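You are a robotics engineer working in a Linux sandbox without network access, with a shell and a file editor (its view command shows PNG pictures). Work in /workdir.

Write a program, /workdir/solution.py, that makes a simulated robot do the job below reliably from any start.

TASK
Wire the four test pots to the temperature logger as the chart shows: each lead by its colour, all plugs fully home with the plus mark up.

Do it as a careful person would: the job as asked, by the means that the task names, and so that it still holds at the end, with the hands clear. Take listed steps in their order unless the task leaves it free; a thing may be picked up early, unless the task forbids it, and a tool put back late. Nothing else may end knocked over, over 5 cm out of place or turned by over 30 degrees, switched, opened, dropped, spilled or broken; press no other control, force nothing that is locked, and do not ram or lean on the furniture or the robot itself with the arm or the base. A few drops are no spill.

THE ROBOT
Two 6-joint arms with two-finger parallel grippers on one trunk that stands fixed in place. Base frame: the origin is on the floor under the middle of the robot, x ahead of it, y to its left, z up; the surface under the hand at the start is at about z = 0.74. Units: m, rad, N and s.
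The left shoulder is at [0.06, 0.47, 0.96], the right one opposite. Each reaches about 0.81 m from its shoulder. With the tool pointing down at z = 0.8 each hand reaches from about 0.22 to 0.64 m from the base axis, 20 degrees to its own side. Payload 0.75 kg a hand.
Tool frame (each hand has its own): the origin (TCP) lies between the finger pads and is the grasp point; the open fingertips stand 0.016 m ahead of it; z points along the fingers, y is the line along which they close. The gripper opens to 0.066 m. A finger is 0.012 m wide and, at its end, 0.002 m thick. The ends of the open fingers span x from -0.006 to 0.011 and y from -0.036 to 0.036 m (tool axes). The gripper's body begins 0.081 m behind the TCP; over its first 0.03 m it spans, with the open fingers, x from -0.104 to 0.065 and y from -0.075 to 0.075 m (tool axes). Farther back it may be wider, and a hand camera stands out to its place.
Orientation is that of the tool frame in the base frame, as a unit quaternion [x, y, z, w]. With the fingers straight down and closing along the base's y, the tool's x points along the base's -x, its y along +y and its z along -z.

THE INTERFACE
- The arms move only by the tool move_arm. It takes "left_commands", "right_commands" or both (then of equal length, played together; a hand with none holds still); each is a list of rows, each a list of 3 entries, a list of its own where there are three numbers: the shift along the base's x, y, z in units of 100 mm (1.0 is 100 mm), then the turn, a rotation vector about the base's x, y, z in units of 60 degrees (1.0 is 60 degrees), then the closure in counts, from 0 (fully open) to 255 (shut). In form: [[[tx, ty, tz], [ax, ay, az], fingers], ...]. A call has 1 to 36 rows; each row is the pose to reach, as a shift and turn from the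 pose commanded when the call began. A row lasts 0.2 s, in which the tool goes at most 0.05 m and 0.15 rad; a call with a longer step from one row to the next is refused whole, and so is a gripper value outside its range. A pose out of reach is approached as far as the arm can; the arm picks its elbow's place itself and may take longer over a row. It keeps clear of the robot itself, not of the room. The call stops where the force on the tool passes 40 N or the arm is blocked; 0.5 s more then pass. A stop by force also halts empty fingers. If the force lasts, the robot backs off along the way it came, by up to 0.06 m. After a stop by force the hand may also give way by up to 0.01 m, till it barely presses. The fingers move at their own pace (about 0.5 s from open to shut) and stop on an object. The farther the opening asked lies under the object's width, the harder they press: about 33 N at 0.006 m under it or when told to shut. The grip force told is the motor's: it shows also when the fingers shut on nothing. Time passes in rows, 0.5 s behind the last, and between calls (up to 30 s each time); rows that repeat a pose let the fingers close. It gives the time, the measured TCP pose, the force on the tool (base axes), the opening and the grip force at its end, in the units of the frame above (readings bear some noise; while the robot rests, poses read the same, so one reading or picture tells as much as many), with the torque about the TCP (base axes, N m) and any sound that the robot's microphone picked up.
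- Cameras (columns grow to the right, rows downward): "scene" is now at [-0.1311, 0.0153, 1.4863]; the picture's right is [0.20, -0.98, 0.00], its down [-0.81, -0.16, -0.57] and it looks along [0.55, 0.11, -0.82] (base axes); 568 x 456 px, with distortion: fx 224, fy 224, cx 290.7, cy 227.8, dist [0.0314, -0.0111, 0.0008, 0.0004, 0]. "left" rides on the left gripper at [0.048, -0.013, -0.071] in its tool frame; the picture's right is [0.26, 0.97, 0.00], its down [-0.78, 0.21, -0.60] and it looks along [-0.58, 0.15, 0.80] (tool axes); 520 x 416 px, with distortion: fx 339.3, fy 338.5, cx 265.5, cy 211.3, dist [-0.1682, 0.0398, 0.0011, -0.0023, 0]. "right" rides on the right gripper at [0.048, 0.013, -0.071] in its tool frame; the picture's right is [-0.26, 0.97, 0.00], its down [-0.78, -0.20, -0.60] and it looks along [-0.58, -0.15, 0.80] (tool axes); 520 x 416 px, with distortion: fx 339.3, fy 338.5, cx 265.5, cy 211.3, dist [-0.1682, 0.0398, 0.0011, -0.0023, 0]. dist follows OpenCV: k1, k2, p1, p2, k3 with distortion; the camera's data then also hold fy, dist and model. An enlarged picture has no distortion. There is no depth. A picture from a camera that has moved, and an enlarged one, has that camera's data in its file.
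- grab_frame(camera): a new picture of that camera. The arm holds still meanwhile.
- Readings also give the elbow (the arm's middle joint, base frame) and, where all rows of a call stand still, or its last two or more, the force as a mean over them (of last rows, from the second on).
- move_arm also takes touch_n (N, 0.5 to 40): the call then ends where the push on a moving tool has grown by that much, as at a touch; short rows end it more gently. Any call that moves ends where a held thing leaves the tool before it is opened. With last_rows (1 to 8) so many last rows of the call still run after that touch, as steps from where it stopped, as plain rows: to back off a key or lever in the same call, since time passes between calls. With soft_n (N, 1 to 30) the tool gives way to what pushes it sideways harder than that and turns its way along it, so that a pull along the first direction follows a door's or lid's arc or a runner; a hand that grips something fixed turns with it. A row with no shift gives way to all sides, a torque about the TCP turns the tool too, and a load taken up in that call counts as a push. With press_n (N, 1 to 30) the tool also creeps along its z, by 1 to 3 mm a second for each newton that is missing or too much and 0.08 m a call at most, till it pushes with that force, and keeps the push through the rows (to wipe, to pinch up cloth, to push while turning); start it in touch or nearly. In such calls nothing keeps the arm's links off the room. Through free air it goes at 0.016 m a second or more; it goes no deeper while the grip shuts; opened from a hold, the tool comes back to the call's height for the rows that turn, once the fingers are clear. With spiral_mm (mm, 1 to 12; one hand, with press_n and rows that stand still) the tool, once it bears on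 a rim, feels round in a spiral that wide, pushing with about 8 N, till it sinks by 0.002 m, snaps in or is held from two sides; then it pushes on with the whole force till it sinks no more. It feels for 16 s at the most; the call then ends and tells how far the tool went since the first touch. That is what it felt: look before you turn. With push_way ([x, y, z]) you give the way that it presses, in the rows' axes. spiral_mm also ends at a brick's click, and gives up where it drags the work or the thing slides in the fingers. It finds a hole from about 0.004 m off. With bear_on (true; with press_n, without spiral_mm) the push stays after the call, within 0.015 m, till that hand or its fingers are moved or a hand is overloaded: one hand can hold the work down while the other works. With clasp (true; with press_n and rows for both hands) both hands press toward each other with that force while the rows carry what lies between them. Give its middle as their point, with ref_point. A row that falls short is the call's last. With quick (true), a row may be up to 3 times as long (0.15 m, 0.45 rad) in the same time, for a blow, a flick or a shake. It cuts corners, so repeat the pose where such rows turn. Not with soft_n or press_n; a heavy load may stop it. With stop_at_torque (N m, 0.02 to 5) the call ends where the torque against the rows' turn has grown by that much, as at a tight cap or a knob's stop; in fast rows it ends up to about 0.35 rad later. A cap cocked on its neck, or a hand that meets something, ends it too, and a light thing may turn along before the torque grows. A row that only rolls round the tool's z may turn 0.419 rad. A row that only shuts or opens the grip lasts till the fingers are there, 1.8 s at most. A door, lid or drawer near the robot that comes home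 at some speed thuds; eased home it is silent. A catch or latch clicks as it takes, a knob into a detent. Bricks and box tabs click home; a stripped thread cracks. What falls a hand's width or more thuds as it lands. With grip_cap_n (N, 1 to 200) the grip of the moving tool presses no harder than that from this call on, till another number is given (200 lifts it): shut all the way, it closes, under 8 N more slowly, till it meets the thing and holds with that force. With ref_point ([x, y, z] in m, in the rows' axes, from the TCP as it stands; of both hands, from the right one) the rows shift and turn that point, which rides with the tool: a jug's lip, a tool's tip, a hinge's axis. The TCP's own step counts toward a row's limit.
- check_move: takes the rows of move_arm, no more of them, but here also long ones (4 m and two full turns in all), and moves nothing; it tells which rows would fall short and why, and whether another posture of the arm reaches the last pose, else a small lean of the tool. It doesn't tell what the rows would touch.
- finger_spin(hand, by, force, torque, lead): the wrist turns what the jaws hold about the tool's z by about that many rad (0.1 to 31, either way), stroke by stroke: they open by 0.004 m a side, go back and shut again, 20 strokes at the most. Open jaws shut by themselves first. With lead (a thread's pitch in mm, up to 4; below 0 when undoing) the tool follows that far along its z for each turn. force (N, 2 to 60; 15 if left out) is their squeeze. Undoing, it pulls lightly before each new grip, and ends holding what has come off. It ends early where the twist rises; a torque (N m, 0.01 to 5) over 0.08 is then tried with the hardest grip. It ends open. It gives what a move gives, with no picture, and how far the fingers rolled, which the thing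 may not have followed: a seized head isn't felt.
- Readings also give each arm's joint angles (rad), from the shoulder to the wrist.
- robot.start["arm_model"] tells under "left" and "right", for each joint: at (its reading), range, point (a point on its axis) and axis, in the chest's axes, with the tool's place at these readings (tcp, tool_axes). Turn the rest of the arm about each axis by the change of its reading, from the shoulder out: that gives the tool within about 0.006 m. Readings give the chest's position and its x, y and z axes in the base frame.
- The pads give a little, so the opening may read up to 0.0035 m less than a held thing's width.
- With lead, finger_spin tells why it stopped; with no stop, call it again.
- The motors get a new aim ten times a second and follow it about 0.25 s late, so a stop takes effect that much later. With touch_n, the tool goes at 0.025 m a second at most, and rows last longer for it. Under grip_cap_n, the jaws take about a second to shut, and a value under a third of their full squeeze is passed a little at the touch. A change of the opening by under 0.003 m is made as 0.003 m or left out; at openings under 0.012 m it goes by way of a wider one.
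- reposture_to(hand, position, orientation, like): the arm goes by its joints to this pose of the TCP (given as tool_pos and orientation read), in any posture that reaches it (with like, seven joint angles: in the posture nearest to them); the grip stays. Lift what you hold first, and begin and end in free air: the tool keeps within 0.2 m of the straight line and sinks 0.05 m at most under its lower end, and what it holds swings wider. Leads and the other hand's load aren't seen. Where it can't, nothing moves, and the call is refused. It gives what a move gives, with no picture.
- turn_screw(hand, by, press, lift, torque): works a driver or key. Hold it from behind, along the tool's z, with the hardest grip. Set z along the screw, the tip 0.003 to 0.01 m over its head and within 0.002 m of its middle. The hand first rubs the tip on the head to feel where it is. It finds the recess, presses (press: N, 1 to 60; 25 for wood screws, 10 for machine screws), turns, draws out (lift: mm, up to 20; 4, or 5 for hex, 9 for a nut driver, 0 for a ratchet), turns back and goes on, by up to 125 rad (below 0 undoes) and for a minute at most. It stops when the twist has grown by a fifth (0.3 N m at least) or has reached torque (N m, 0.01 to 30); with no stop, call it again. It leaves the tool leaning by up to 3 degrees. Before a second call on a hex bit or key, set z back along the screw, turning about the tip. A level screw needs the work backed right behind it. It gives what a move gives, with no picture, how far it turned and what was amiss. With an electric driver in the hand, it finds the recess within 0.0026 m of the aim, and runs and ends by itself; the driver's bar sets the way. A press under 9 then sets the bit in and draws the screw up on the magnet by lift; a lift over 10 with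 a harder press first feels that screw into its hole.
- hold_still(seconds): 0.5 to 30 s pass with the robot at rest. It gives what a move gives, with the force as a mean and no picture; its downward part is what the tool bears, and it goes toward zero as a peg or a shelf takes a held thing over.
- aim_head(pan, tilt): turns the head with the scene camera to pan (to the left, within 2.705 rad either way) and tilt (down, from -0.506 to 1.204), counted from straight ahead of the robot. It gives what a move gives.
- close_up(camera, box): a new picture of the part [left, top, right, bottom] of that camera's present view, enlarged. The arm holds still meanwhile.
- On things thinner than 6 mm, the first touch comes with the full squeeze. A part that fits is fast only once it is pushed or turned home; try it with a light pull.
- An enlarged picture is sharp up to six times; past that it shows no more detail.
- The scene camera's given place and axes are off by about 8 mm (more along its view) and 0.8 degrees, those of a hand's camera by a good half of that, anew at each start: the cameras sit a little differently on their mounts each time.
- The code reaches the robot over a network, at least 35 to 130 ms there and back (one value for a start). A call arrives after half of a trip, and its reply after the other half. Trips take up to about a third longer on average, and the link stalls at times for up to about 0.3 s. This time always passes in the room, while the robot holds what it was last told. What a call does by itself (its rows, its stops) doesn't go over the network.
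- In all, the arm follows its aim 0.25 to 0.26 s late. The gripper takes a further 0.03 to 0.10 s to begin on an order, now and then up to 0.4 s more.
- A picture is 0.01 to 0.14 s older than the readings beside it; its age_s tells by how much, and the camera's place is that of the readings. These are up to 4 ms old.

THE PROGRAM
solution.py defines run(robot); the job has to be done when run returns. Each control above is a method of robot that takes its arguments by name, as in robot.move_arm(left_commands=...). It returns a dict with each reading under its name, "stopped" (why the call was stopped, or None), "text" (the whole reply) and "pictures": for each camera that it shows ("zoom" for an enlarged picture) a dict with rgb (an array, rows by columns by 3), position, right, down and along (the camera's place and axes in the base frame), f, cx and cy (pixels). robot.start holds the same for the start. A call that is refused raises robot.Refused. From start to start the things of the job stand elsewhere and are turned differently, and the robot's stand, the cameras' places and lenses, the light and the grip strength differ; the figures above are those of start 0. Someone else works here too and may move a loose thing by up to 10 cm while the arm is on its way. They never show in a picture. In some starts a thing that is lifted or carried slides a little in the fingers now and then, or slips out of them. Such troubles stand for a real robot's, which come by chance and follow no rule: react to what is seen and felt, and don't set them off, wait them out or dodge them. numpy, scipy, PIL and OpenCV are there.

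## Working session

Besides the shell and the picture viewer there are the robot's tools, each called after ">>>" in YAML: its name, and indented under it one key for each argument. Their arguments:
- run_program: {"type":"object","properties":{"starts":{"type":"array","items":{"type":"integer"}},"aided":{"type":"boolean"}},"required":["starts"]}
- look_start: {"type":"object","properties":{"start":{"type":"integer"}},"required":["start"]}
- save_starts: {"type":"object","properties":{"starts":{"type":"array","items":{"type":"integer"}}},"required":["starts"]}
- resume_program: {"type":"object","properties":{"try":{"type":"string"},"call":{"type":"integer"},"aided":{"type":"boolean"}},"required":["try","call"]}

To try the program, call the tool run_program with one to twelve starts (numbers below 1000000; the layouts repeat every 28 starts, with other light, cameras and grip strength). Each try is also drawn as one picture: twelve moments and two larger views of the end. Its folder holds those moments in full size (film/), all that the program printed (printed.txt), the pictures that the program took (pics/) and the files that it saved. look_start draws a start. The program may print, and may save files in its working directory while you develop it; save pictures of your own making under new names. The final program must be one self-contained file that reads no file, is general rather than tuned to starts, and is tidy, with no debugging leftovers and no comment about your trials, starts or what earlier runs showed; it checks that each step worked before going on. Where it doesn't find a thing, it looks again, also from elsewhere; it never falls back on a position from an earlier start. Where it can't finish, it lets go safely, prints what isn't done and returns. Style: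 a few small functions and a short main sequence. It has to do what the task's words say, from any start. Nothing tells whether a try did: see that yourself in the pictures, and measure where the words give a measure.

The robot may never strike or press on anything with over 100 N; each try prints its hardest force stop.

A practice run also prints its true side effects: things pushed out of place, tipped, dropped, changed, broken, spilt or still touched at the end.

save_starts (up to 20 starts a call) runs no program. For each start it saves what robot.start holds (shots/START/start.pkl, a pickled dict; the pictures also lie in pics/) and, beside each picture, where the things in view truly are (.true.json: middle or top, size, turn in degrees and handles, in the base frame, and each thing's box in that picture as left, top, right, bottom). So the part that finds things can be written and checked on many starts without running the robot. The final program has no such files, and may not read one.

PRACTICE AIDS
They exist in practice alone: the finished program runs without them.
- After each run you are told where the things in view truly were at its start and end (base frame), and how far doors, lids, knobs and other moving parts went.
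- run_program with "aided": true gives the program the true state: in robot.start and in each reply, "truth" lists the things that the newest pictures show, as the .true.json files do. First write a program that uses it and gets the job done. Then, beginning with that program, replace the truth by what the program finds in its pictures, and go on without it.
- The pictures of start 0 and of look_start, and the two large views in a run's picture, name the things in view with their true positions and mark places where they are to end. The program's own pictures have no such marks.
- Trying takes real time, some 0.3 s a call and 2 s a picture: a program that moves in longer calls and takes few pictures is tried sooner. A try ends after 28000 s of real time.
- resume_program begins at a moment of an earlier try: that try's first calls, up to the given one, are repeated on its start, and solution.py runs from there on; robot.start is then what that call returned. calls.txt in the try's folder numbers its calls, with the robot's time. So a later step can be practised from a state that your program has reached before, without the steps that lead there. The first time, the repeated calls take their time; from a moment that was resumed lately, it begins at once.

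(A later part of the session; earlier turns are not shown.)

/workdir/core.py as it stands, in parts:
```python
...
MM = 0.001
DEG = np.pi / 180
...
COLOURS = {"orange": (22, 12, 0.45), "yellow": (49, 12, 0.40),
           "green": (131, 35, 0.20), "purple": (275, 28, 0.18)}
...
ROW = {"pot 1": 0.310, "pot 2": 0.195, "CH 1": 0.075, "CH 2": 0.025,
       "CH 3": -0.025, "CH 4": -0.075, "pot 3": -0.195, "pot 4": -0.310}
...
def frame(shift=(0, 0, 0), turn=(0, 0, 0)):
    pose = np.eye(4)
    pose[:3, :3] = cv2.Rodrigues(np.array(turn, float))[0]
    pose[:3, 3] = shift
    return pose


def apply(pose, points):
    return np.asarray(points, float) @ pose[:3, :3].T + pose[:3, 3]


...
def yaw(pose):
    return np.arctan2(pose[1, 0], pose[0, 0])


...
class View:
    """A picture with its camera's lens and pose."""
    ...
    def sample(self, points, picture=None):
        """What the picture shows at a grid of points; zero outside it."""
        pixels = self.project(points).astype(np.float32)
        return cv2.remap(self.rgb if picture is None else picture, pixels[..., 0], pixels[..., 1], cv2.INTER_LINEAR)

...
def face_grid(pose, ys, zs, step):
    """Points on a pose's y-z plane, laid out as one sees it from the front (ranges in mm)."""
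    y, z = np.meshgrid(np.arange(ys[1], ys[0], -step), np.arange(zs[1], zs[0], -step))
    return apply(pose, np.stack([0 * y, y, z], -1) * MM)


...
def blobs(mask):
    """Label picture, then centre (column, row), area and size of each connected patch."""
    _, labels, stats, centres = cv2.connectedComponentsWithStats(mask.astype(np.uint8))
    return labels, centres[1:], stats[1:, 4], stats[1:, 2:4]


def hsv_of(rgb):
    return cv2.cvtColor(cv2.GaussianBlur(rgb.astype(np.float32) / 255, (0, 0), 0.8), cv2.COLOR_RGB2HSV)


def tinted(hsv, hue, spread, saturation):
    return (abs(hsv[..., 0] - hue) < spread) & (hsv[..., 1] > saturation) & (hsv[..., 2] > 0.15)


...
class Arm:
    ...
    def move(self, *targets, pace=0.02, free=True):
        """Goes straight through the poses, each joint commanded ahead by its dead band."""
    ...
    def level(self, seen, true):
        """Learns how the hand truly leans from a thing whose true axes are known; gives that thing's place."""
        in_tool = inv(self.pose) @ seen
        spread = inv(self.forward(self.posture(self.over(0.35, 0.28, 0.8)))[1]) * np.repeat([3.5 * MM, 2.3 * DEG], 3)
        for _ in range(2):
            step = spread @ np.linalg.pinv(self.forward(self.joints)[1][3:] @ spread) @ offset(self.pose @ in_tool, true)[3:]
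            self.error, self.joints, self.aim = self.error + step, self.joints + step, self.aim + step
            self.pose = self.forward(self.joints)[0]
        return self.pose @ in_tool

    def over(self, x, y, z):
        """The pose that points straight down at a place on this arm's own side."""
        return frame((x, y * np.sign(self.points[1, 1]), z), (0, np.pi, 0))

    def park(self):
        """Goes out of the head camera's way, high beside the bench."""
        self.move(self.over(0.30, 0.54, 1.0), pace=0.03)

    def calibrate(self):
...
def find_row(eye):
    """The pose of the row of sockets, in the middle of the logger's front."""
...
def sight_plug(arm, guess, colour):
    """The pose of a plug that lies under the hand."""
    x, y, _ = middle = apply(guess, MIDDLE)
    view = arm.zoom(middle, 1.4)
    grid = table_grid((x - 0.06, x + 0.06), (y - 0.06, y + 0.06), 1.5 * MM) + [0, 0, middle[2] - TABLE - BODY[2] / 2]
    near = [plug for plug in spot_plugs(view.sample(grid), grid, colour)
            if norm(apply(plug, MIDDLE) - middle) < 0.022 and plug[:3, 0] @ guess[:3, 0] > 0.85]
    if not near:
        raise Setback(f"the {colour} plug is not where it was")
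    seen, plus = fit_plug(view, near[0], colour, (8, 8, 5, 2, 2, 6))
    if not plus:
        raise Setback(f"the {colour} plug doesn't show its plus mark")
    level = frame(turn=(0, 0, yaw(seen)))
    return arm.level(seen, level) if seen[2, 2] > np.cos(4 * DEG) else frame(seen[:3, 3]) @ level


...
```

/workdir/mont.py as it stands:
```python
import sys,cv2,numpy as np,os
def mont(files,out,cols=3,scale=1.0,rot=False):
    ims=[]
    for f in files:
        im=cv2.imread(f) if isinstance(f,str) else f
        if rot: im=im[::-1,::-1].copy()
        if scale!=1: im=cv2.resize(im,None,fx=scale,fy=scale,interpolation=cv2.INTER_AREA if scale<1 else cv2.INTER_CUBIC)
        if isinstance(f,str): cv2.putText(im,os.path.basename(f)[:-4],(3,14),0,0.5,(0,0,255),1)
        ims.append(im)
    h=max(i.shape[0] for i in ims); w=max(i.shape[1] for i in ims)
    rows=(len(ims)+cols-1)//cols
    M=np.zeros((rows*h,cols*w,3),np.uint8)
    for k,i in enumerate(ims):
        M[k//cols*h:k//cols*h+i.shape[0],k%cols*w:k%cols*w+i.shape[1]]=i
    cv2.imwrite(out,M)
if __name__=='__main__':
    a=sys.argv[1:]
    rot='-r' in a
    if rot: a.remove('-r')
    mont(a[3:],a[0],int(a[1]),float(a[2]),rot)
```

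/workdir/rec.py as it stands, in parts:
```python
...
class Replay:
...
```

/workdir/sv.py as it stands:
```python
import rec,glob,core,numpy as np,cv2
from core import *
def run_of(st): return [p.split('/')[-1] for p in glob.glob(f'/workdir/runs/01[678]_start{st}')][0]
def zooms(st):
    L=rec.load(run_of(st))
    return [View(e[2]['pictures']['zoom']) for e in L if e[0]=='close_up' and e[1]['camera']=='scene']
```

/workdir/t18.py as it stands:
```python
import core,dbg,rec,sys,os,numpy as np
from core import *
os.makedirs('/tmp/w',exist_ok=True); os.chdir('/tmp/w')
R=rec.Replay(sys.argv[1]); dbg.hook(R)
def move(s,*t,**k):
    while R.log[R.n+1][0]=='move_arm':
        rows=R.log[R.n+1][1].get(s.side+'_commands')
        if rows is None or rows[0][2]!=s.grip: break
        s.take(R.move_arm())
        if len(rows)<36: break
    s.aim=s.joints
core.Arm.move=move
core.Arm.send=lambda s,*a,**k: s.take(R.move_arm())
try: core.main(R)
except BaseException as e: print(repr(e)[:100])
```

```bash
cd /workdir && python3 t18.py 014_start4 >/dev/null; grep -A16 "^#289" /tmp/w/log.txt | cut -c1-130|head -14; cp core.py core_c.py; for v in "inv(self.forward(self.joints)[1])*np.repeat([1*MM,2*DEG],3)" "np.diag([0.3,0.3,0.3,1,1,1])"; do python3 - "$v" <<'E'
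import sys
s=open('core_c.py').read()
s=s.replace("        for _ in range(2):\n            step = spread","        if self.error.any(): spread="+sys.argv[1]+"\n        else: self.first=True\n        for _ in range(2):\n            step = spread")
s=s.replace("        return self.pose @ in_tool\n","        if self.first: self.base=self.error; self.first=False\n        return self.pose @ in_tool\n")
s=s.replace("        self.move(self.over(0.30, 0.54, 1.0), pace=0.03)","        self.move(self.over(0.30, 0.54, 1.0), pace=0.03)\n        if self.error.any(): d=self.base-self.error; self.error=self.base; self.joints=self.joints+d; self.aim=self.aim+d")
open('core.py','w').write(s)
E
echo $v; python3 t18.py 014_start4 >/dev/null;  grep -A1 -E " pick |line_up (CH|pot)" /tmp/w/log.txt | grep -E "plug \[|sock [0-9]+.*at" | sed -E 's/ +/ /g; s/\] \[[^]]*\] err/] err/; s/ (q|at) .*//' | paste - - ; done; cp core_c.py core.py
```

```text
#289 MOVE green CH 1 from [378.6  -4.9] -60 to socket
#289  pick left green 26 [363.5  -7.1] -60
#291    plug [ -3.2  -9.9 -14.3] [-0.  -0.  -2.5] err [ 0.1  3.  -5.5 -0.5  9.3  4.5] q [1.53, 0.19, 0.61]
#293    plug [-0.6 -3.3  2. ] [ 0.   0.  -0.2] err [ 0.1  3.  -5.5 -0.5  9.3  4.5] q [1.51, 0.26, 0.57]
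#296    plug [5.6 4.5 7.8] [ 0.  -0.   0.9] err [ 0.3  1.2 -2.4 -1.1  4.   4.9] q [1.6, 0.05, 0.4]
#299   held [-3.2  0.6 -1.6] [-0.1  0.9  0.1] gap 0.024
#300  line_up CH 1 q [1.6, -0.74, 0.79]
#301    sock 4 [-2.4 -7.8  7.9] [-1.6 -1.8  0.5] at [-101.    -1.5    4.8] [ 5.6 -3.  -1.5]
#303    holes [ 1.   1.3 -2.2] at [-61.8   1.5  -5. ] [ 0.5 -1.2  0.2]
#305    holes [ 0.9  1.1 -1. ] at [-42.9  -0.3  -1.5] [-0. -1.  0.]
#307    holes [ 0.4  0.3 -0.5] at [-31.5  -1.1  -0.3] [-0.2 -0.8 -0.6]
#309    holes [-0.8  0.2 -0.2] at [-21.6   0.2  -0.1] [-0.2 -0.5 -0.5]
#310   entered [-11.1   0.3  -0.5] [-0.1 -0.5 -0.1] [-11.8  11.4   3.7] held [-3.3  0.6 -1.7] [ 0.   1.  -0.2] q [1.35, -0.53, 0.7
#311    push 3.5 [-9.7  0.8 -0.5] [ 0.  -0.6 -0.5] [-8.7  2.6  1.7] 
inv(self.forward(self.joints)[1])*np.repeat([1*MM,2*DEG],3)
#18 plug [-0.8 1.3 -3.6] err [-1.1 1.4 -2.7 2.8 4.5 -0.8]	#31 sock 4 [-4.4 1.1 -4. ] [ 0.2 -0.2 -0.1]
#54 plug [-5.1 1.1 -4.6] err [-1. 1.4 -2.5 2.1 4.3 -0.3]	#69 plug [-4.3 1.9 -5. ] err [-1.1 1.6 -3.3 3.3 5. -1.4]
#86 plug [-4.3 3. -5.5] err [-1.3 1.4 -3. 3.8 4.5 -1.6]	#116 plug [-4.2 3.8 -4.1] err [-1. 1.3 -2.2 1.8 4. 0.1]
#126 sock 4 [-2.9 -0.3 -2.5] [-0.2 -0.2 -0.6]	#150 plug [ 1.8 0.8 -4.1] err [-1.1 1.3 -2.5 2.6 4.3 -0.5]
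#160 sock 2 [10.7 4.9 5. ] [ 0.8 0. -0.5]	#184 plug [-2.6 1.3 -2.5] err [ 0.1 0.4 -1. -0.6 1.6 -3.3]
#194 sock 8 [ 4.3 -0. 1.1] [-0.6 -0. -0.4]	#217 plug [ 5.7 1.2 -1.6] err [ 0.4 0.7 -1.3 -1.1 2.1 -3.1]
#237 plug [-2.9 4.6 -3.1] err [ 0.9 1.4 -1.8 -2.2 3.3 -1.9]	#257 plug [-3.5 2.9 -4.6] err [-0.9 1.6 -2.8 2.1 4.8 -0.2]
#267 sock 7 [ 2.7 -0.9 -1.7] [ 0.1 -0. -1.3]	#291 plug [-0.6 -0.7 -7.1] err [-1.2 2.6 -6.3 0.6 10.5 1.8]
#301 sock 4 [-1.4 -2.2 -0. ] [ 0.1 -0.2 -0. ]	#325 plug [ 8.6 -4.4 -0.5] err [ 0. 1.4 -2.8 12.5 2.4 -10.2]
np.diag([0.3,0.3,0.3,1,1,1])
#18 plug [-0.8 1.7 -3.7] err [-1.1 1.3 -2.6 2.8 4.4 -0.8]	#31 sock 4 [-4.7 1.5 -4.7] [ 0.2 -0.3 0.3]
#54 plug [-3.6 2. -3.5] err [-1.2 1.3 -2.6 2.3 4.4 -0.5]	#69 plug [-5.4 2.9 -6.4] err [-1.1 1.4 -2.5 3. 4.6 -1. ]
#86 plug [-6.5 2.6 -7.7] err [-1.1 1.4 -2.5 3.6 4.3 -1. ]	#116 plug [-2.2 4.8 -2.4] err [-1.2 1.3 -2.6 2.1 4.3 -0.4]
#126 sock 4 [-2.5 -0.3 -2.1] [ 0. -0.4 0.1]	#150 plug [ 2.1 1. -3.8] err [-1.1 1.3 -2.6 2.7 4.3 -0.6]
#160 sock 2 [8. 4.6 3.1] [ 0.7 0. -0.4]	#184 plug [-5.4 1.2 -3.9] err [ 0.4 0.7 -1.3 -0.6 1.7 -3.1]
#194 sock 8 [ 1.9 -1.5 0.3] [-0.5 0.2 -0.3]	#217 plug [ 5.4 1.2 -2. ] err [ 0.4 0.7 -1.2 -1.3 2.1 -2.9]
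#237 plug [ 1.7 4.2 -1. ] err [ 0.4 0.7 -1.2 -2.5 3.2 -2.3]	#257 plug [-0.9 3.8 -3.7] err [-1.1 1.3 -2.6 2. 4.7 -0.5]
#267 sock 7 [ 1.5 0.4 -2. ] [ 0.1 -0. -1.2]	#291 plug [-13.8 -0.8 -17. ] err [-1.3 1.7 -2.2 1.6 7.4 0.5]
#301 sock 4 [ 0.6 -1. -1.1] [ 0.1 0. -0.1]	#325 plug [ 8.5 1.8 -2.3] err [-1.1 1.5 -2.4 2.4 2.8 -1.2]
```

```bash
cd /workdir && python3 - <<'E'
from sv import *
from mont import mont
out=[]
for st in (3,24):
    Z=zooms(st); out+=[Z[i].rgb[...,::-1].copy() for i in (5,4,6)]
mont(out,'v/m.png',3,0.9)
E
```

```text
(no output)
```

View /workdir/v/m.png

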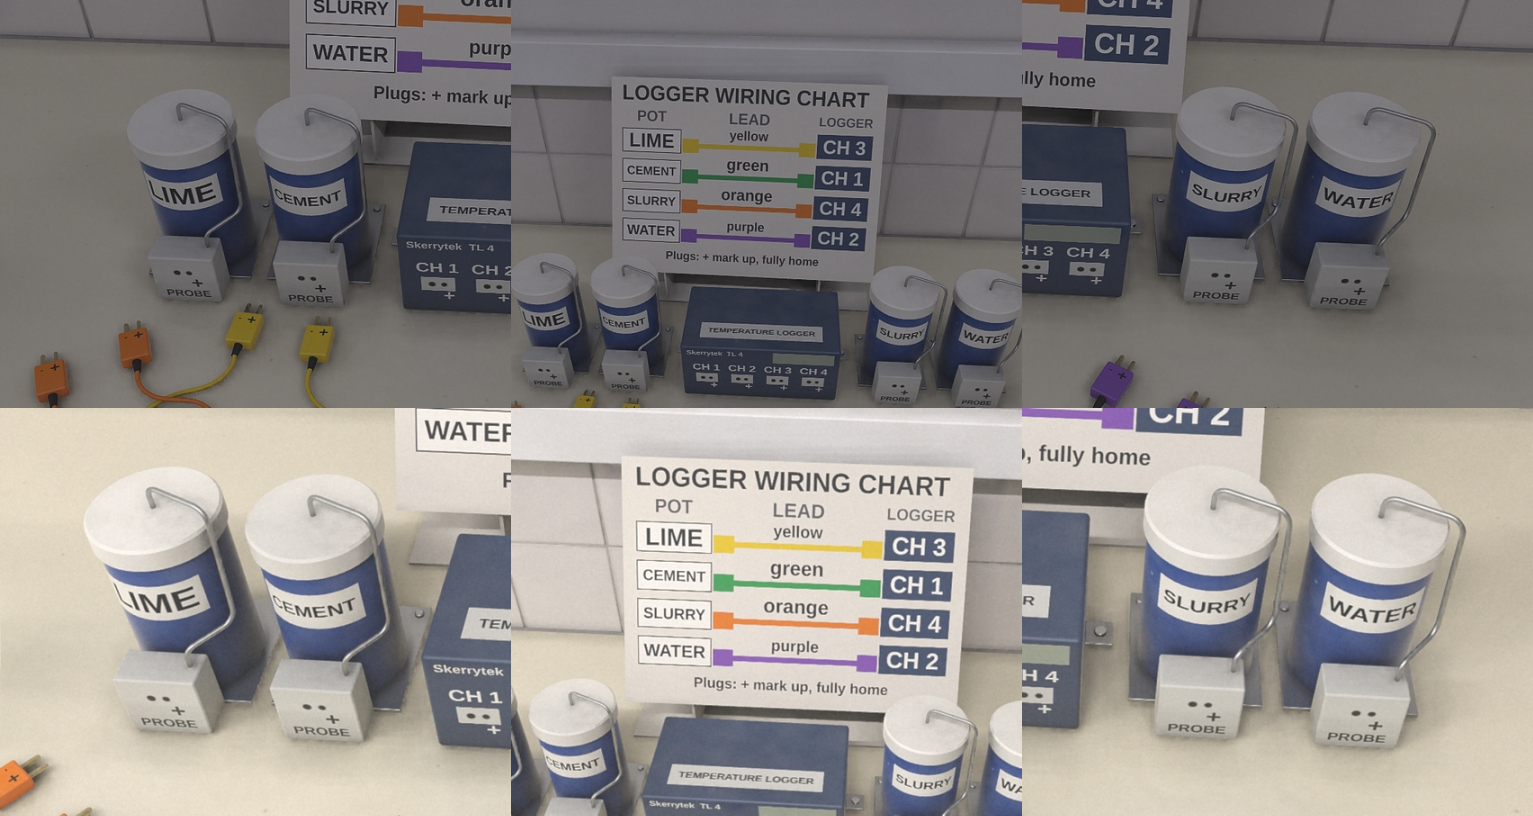

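```bash
cd /workdir && cat > t19.py <<'E'
from sv import *
from mont import mont
import pickle,os
def chart_rows(view):
    hsv=hsv_of(view.rgb); bars={}
    for colour,tint in COLOURS.items():
        labels,_,areas,sizes=blobs(tinted(hsv,*tint))
        rows,columns=np.nonzero(labels==1+np.argmax(sizes[:,0]))
        ends=np.array([columns.min(),columns.max()])
        bars[colour]=np.c_[ends,np.polyval(np.polyfit(columns,rows,1),ends)]
    order=sorted(bars,key=lambda c:bars[c][0,1])
    flat=[(x,50+60*row) for row in range(4) for x in (120,370)]
    warp=cv2.findHomography(np.vstack([bars[c] for c in order]),np.array(flat,float))[0]
    return order,cv2.warpPerspective(view.rgb[...,0],warp,(490,270))
if __name__=='__main__':
  out=[]
  for st in (3,24,25,13):
    R=rec.Replay(run_of(st)); Z=zooms(st)
    class Eye:
        def look(s): return View([e for e in R.log if e[0]=='grab_frame' and e[1]['camera']=='scene'][0][2]['pictures']['scene'])
        def zoom(s,*a): return Z[0]
    row=find_row(Eye())
    order,im=chart_rows(Z[4]); print(order)
    ps=[]
    for n in ('pot 1','pot 2','pot 3','pot 4'):
        a,z=np.meshgrid(np.arange(55,-55,-0.8)/40,np.arange(85,25,-0.9))
        g=apply(row,np.stack([75-40*np.cos(a),ROW[n]/MM+40*np.sin(a),z],-1)*MM)
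        ps.append(Z[5 if ROW[n]>0 else 6].sample(g)[...,0])
    lg=Z[0].sample(face_grid(row,(-110,110),(5,40),0.4))[...,0]
    col=np.vstack([np.hstack(ps)[:,:550],lg[:,:550]]); col=np.vstack([col,np.zeros((270-len(col),550),np.uint8)])
    out.append(cv2.cvtColor(np.hstack([im,col]),cv2.COLOR_GRAY2BGR))
  mont(out,'v/m.png',1,1)
E
python3 t19.py
```

```text
['yellow', 'green', 'orange', 'purple']
['yellow', 'green', 'orange', 'purple']
['yellow', 'green', 'orange', 'purple']
['yellow', 'green', 'orange', 'purple']
```

View /workdir/v/m.png

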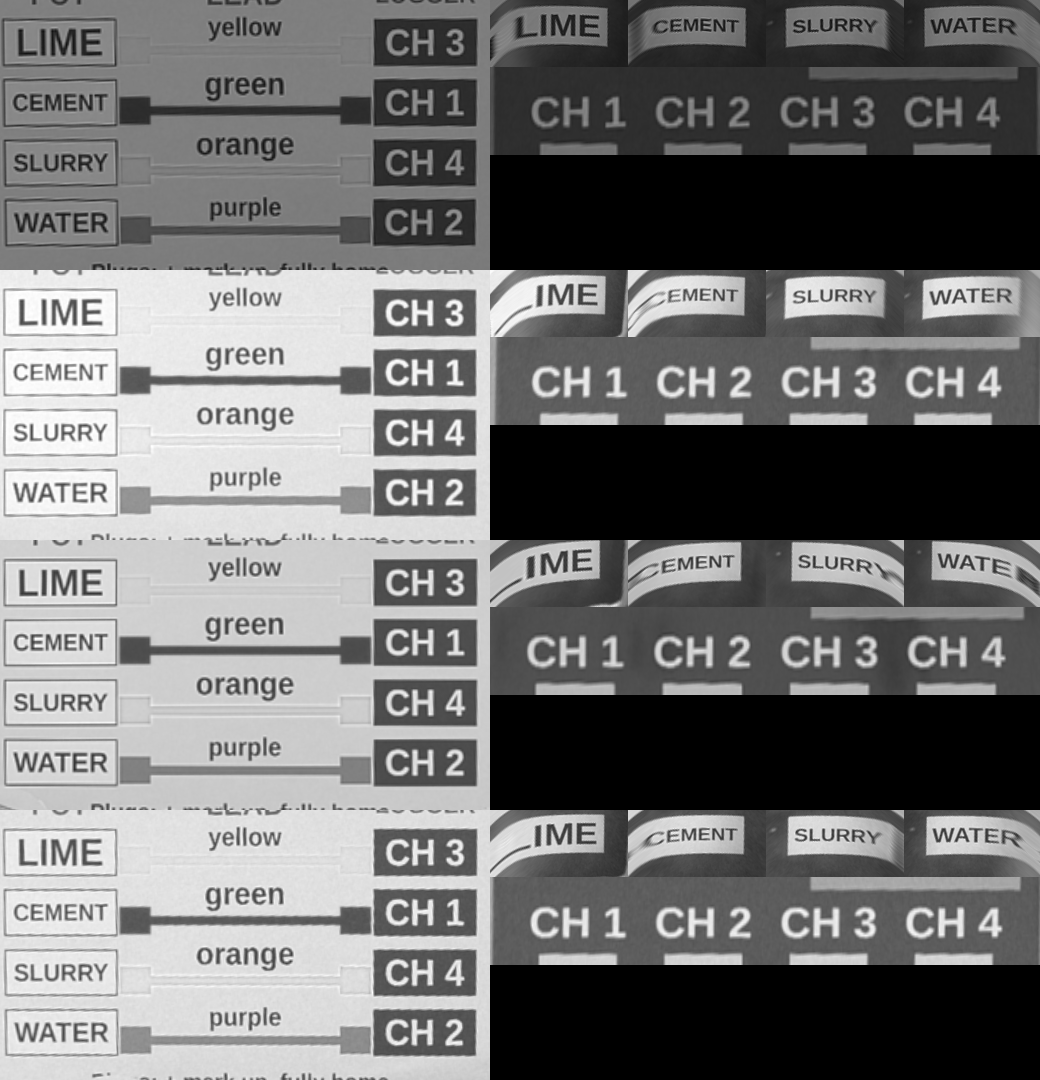

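```bash
cd /workdir && cat > t20.py <<'E'
from t19 import *
D=[]
for st in range(28):
    R=rec.Replay(run_of(st)); Z=zooms(st)
    class Eye:
        def look(s): return View([e for e in R.log if e[0]=='grab_frame' and e[1]['camera']=='scene'][0][2]['pictures']['scene'])
        def zoom(s,*a): return Z[0]
    row=find_row(Eye()); D.append((row,Z,chart_rows(Z[4])))
pots=['pot 1','pot 2','pot 3','pot 4']
def label(row,Z,n,front,r,sa,sz):
    a,z=np.meshgrid(np.arange(45,-45,-sa)/r,np.arange(90,35,-sz))
    return Z[5 if ROW[n]>0 else 6].sample(apply(row,np.stack([front+r-r*np.cos(a),ROW[n]/MM+r*np.sin(a),z],-1)*MM))[...,0]
def like(p,im): return cv2.matchTemplate(im,p,cv2.TM_CCOEFF_NORMED).max()
res=[]
for front in (20,25,28,31,35):
  for r in (30,35,40,46):
    for sa in (0.55,0.6,0.65,0.7,0.75):
      for sz in (0.5,0.6,0.7):
        res.append((np.mean([like(im[27+60*k:59+60*k,12:110],label(row,Z,pots[k],front,r,sa,sz)) for row,Z,(o,im) in D[::3] for k in range(4)]),front,r,sa,sz))
res.sort(reverse=True); print(*res[:6],sep='\n')
_,front,r,sa,sz=res[0]
from scipy.optimize import linear_sum_assignment as lsa
for row,Z,(o,im) in D:
    S=np.array([[like(im[27+60*k:59+60*k,12:110],label(row,Z,n,front,r,sa,sz)) for n in pots] for k in range(4)])
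    C=np.array([[like(im[25+60*k:61+60*k,440:468],Z[0].sample(face_grid(row@frame((0,ROW[f'CH {j}'],0)),(-28,-4),(10,34),0.44))[...,0]) for j in (1,2,3,4)] for k in range(4)])
    f=lambda S:(lsa(-S)[1],round(float(S[lsa(-S)].min()),2),round(float(np.diff(sorted(sum(S[i,p[i]] for i in range(4)) for p in itertools.permutations(range(4))))[-1]),2))
    print(''.join(c[0] for c in o),f(S),f(C))
E
python3 t20.py | sed 's/array//g'
```

```text
(np.float32(0.8177692), 31, 46, 0.7, 0.7)
(np.float32(0.78350574), 28, 46, 0.7, 0.7)
(np.float32(0.76977813), 31, 46, 0.7, 0.6)
(np.float32(0.76430637), 31, 40, 0.7, 0.7)
(np.float32(0.7594069), 35, 46, 0.7, 0.7)
(np.float32(0.7584901), 28, 40, 0.7, 0.7)
ygop (([0, 1, 2, 3]), 0.55, 0.77) (([2, 0, 3, 1]), 0.92, 0.38)
ygop (([0, 1, 2, 3]), 0.79, 0.56) (([2, 0, 3, 1]), 0.95, 0.39)
ygop (([0, 1, 2, 3]), 0.69, 0.66) (([2, 0, 3, 1]), 0.93, 0.39)
ygop (([0, 1, 2, 3]), 0.72, 0.54) (([2, 0, 3, 1]), 0.94, 0.39)
ygop (([0, 1, 2, 3]), 0.39, 0.61) (([2, 0, 3, 1]), 0.91, 0.44)
ygop (([0, 1, 2, 3]), 0.74, 0.5) (([2, 0, 3, 1]), 0.93, 0.39)
ygop (([0, 1, 2, 3]), 0.59, 0.72) (([2, 0, 3, 1]), 0.91, 0.34)
ygop (([0, 1, 2, 3]), 0.34, 0.37) (([2, 0, 3, 1]), 0.92, 0.38)
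ygop (([0, 1, 2, 3]), 0.73, 0.59) (([2, 0, 3, 1]), 0.94, 0.41)
ygop (([0, 1, 2, 3]), 0.64, 0.67) (([2, 0, 3, 1]), 0.93, 0.38)
ygop (([0, 1, 2, 3]), 0.41, 0.58) (([2, 0, 3, 1]), 0.93, 0.4)
ygop (([0, 1, 2, 3]), 0.73, 0.53) (([2, 0, 3, 1]), 0.92, 0.4)
ygop (([0, 1, 2, 3]), 0.72, 0.56) (([2, 0, 3, 1]), 0.92, 0.39)
ygop (([0, 1, 2, 3]), 0.58, 0.69) (([2, 0, 3, 1]), 0.94, 0.35)
ygop (([0, 1, 2, 3]), 0.73, 0.68) (([2, 0, 3, 1]), 0.93, 0.36)
ygop (([0, 1, 2, 3]), 0.82, 0.69) (([2, 0, 3, 1]), 0.94, 0.36)
ygop (([0, 1, 2, 3]), 0.39, 0.41) (([2, 0, 3, 1]), 0.9, 0.37)
ygop (([0, 1, 2, 3]), 0.73, 0.68) (([2, 0, 3, 1]), 0.93, 0.36)
ygop (([0, 1, 2, 3]), 0.79, 0.69) (([2, 0, 3, 1]), 0.93, 0.36)
ygop (([0, 1, 2, 3]), 0.78, 0.61) (([2, 0, 3, 1]), 0.94, 0.39)
ygop (([0, 1, 2, 3]), 0.58, 0.61) (([2, 0, 3, 1]), 0.95, 0.33)
ygop (([0, 1, 2, 3]), 0.58, 0.68) (([2, 0, 3, 1]), 0.93, 0.37)
ygop (([0, 1, 2, 3]), 0.58, 0.71) (([2, 0, 3, 1]), 0.93, 0.36)
ygop (([0, 1, 2, 3]), 0.47, 0.25) (([2, 0, 3, 1]), 0.95, 0.35)
ygop (([0, 1, 2, 3]), 0.68, 0.51) (([2, 0, 3, 1]), 0.93, 0.37)
ygop (([0, 1, 2, 3]), 0.37, 0.46) (([2, 0, 3, 1]), 0.92, 0.34)
ygop (([0, 1, 2, 3]), 0.51, 0.58) (([2, 0, 3, 1]), 0.95, 0.32)
ygop (([0, 1, 2, 3]), 0.76, 0.64) (([2, 0, 3, 1]), 0.94, 0.37)
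```

```bash
cd /workdir && python3 - <<'E'
s=open('t20.py').read()
s=s.replace("(20,25,28,31,35)","(29,32,35)").replace("(30,35,40,46)","(44,52,62)").replace("(0.55,0.6,0.65,0.7,0.75)","(0.68,0.71,0.74)").replace("(0.5,0.6,0.7)","(0.7,0.77,0.85)")
s=s.replace("    print(''.join(c[0] for c in o),f(S),f(C))","    print(f(S)[1:],end='')").replace("D[::3]","D")
exec(s)
E
```

```text
(np.float32(0.7544389), 29, 44, 0.71, 0.7)
(np.float32(0.74994797), 32, 44, 0.71, 0.7)
(np.float32(0.728087), 32, 52, 0.71, 0.7)
(np.float32(0.7265395), 29, 52, 0.68, 0.7)
(np.float32(0.7180317), 29, 52, 0.71, 0.7)
(np.float32(0.71347153), 29, 44, 0.71, 0.77)
(0.72, 0.67)(0.68, 0.47)(0.69, 0.58)(0.6, 0.45)(0.49, 0.69)(0.64, 0.42)(0.73, 0.63)(0.43, 0.5)(0.65, 0.45)(0.75, 0.63)(0.53, 0.72)(0.64, 0.46)(0.63, 0.47)(0.72, 0.67)(0.81, 0.67)(0.79, 0.59)(0.47, 0.52)(0.82, 0.62)(0.74, 0.54)(0.76, 0.59)(0.73, 0.61)(0.74, 0.69)(0.74, 0.7)(0.4, 0.25)(0.54, 0.45)(0.46, 0.59)(0.65, 0.65)(0.77, 0.55)
```

```bash
cd /workdir && python3 - <<'E'
s=open('core_c.py').read()
s=s.replace('''    level = frame(turn=(0, 0, yaw(seen)))
    return arm.level(seen, level) if seen[2, 2] > np.cos(4 * DEG) else frame(seen[:3, 3]) @ level
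''','''    print("tilt", (seen[2,:2]/DEG).round(1))
    return frame(seen[:3, 3], (0, 0, yaw(seen)))
''')
open('core.py','w').write(s)
E
for r in 014_start4 014_start3; do python3 t18.py $r | grep tilt | cut -c6- | paste - - - - - - - - -;  grep -A1 -E " pick |line_up (CH|pot)" /tmp/w/log.txt | grep -E "plug \[|sock [0-9]+.*at" | sed -E 's/ +/ /g; s/\] \[[^]]*\] err.*/]/; s/ (q|at) .*//' | paste - - -; done
```

```text
[-0.  -0.1]	[ 0.1 -0.1]	[ 0.2 -0.1]	[-0.5 -0.5]	[ 0.2 -0. ]	[-0.6 -0.5]	[ 0.2 -0.6]	[-0.2 -0.4]	[ 1.1 -0. ]
[0.4 0. ]	[-0.2 -0.2]	[-0.3 -0.3]	[-0.6 -0.5]	[-0.3 -0.5]	[-0.2 -0.3]	[-0.4 -0.3]	[-0.2 -0.4]	[ 0.  -0.3]
[0.9 0.1]	[-0.4  0.4]	[-0.3  0.3]	[0.  0.1]	[-0.1  0.1]	[-0.1  0.2]	[-1.5  0.1]	[-0.8  0.5]	[-0.3  0.6]
[-1.1 -0.3]	[-0.8 -0.3]	[-0.5 -0.4]	[ 3.4 -0.2]	[-0.6 -1.3]	[-0.7 -1. ]	[-0.  -2.4]		
#18 plug [-0.8 1.1 -3.6]	#31 sock 4 [-4. 1.2 -3.2] [ 0.2 -0.3 0.5]	#54 plug [-5.5 -0. -5. ]
#69 plug [-4.2 0.7 -5.2]	#86 plug [-4. 2.3 -5.8]	#116 plug [-4.6 2.7 -4.4]
#126 sock 4 [-3.9 -1. -4.2] [-0.2 -0. -0.9]	#150 plug [ 1.7 2. -4.7]	#160 sock 2 [9.2 6.2 3.8] [ 0.3 -0. -0.4]
#184 plug [-1.6 1.3 -2.3]	#194 sock 8 [ 2.5 -0.1 1.1] [-0.1 0.1 -0.3]	#217 plug [ 5. 2.1 -1.6]
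#237 plug [-5.2 4.9 -3.6]	#257 plug [-4.4 3.4 -5.5]	#267 sock 7 [ 2.2 1.7 -2. ] [-0.6 0.1 -0.4]
#291 plug [ 3. -2.6 -7.1]	#301 sock 4 [-1. 2.5 -1.2] [-0.1 -0.2 0.8]	#325 plug [11.3 -9.7 -0.3]
[-5.1  1.1]	[0.2 0.1]	[0.  0.1]	[-0.5 -0.1]	[0.1 0.3]	[0.1 0.3]	[ 0.8 -0.4]	[ 0.7 -0.3]	[ 0.4 -0.2]
[-0.4 -0.2]	[ 0.2 -0.4]	[ 0.4 -0.5]						
#18 plug [-0.1 0.2 -4.1]	#28 sock 4 [-0.6 1. 0.6] [ 0.3 -0.7 0.4]	#43 sock 5 [-1.8 -0.4 0.2] [-0.1 0.2 -0.5]
#65 sock 5 [-0.6 -0.1 0.9] [-0.1 0.3 0.3]	#88 plug [-3.6 2.8 -2.4]	#98 sock 4 [-1.6 1. -1. ] [ 0.4 -1. 0.6]
#121 plug [ 1.9 0.7 -1.5]	#141 plug [-4. -0.5 -2.3]	#151 sock 4 [ 2.2 -0.4 2.6] [ 0. -0.4 0.2]
```

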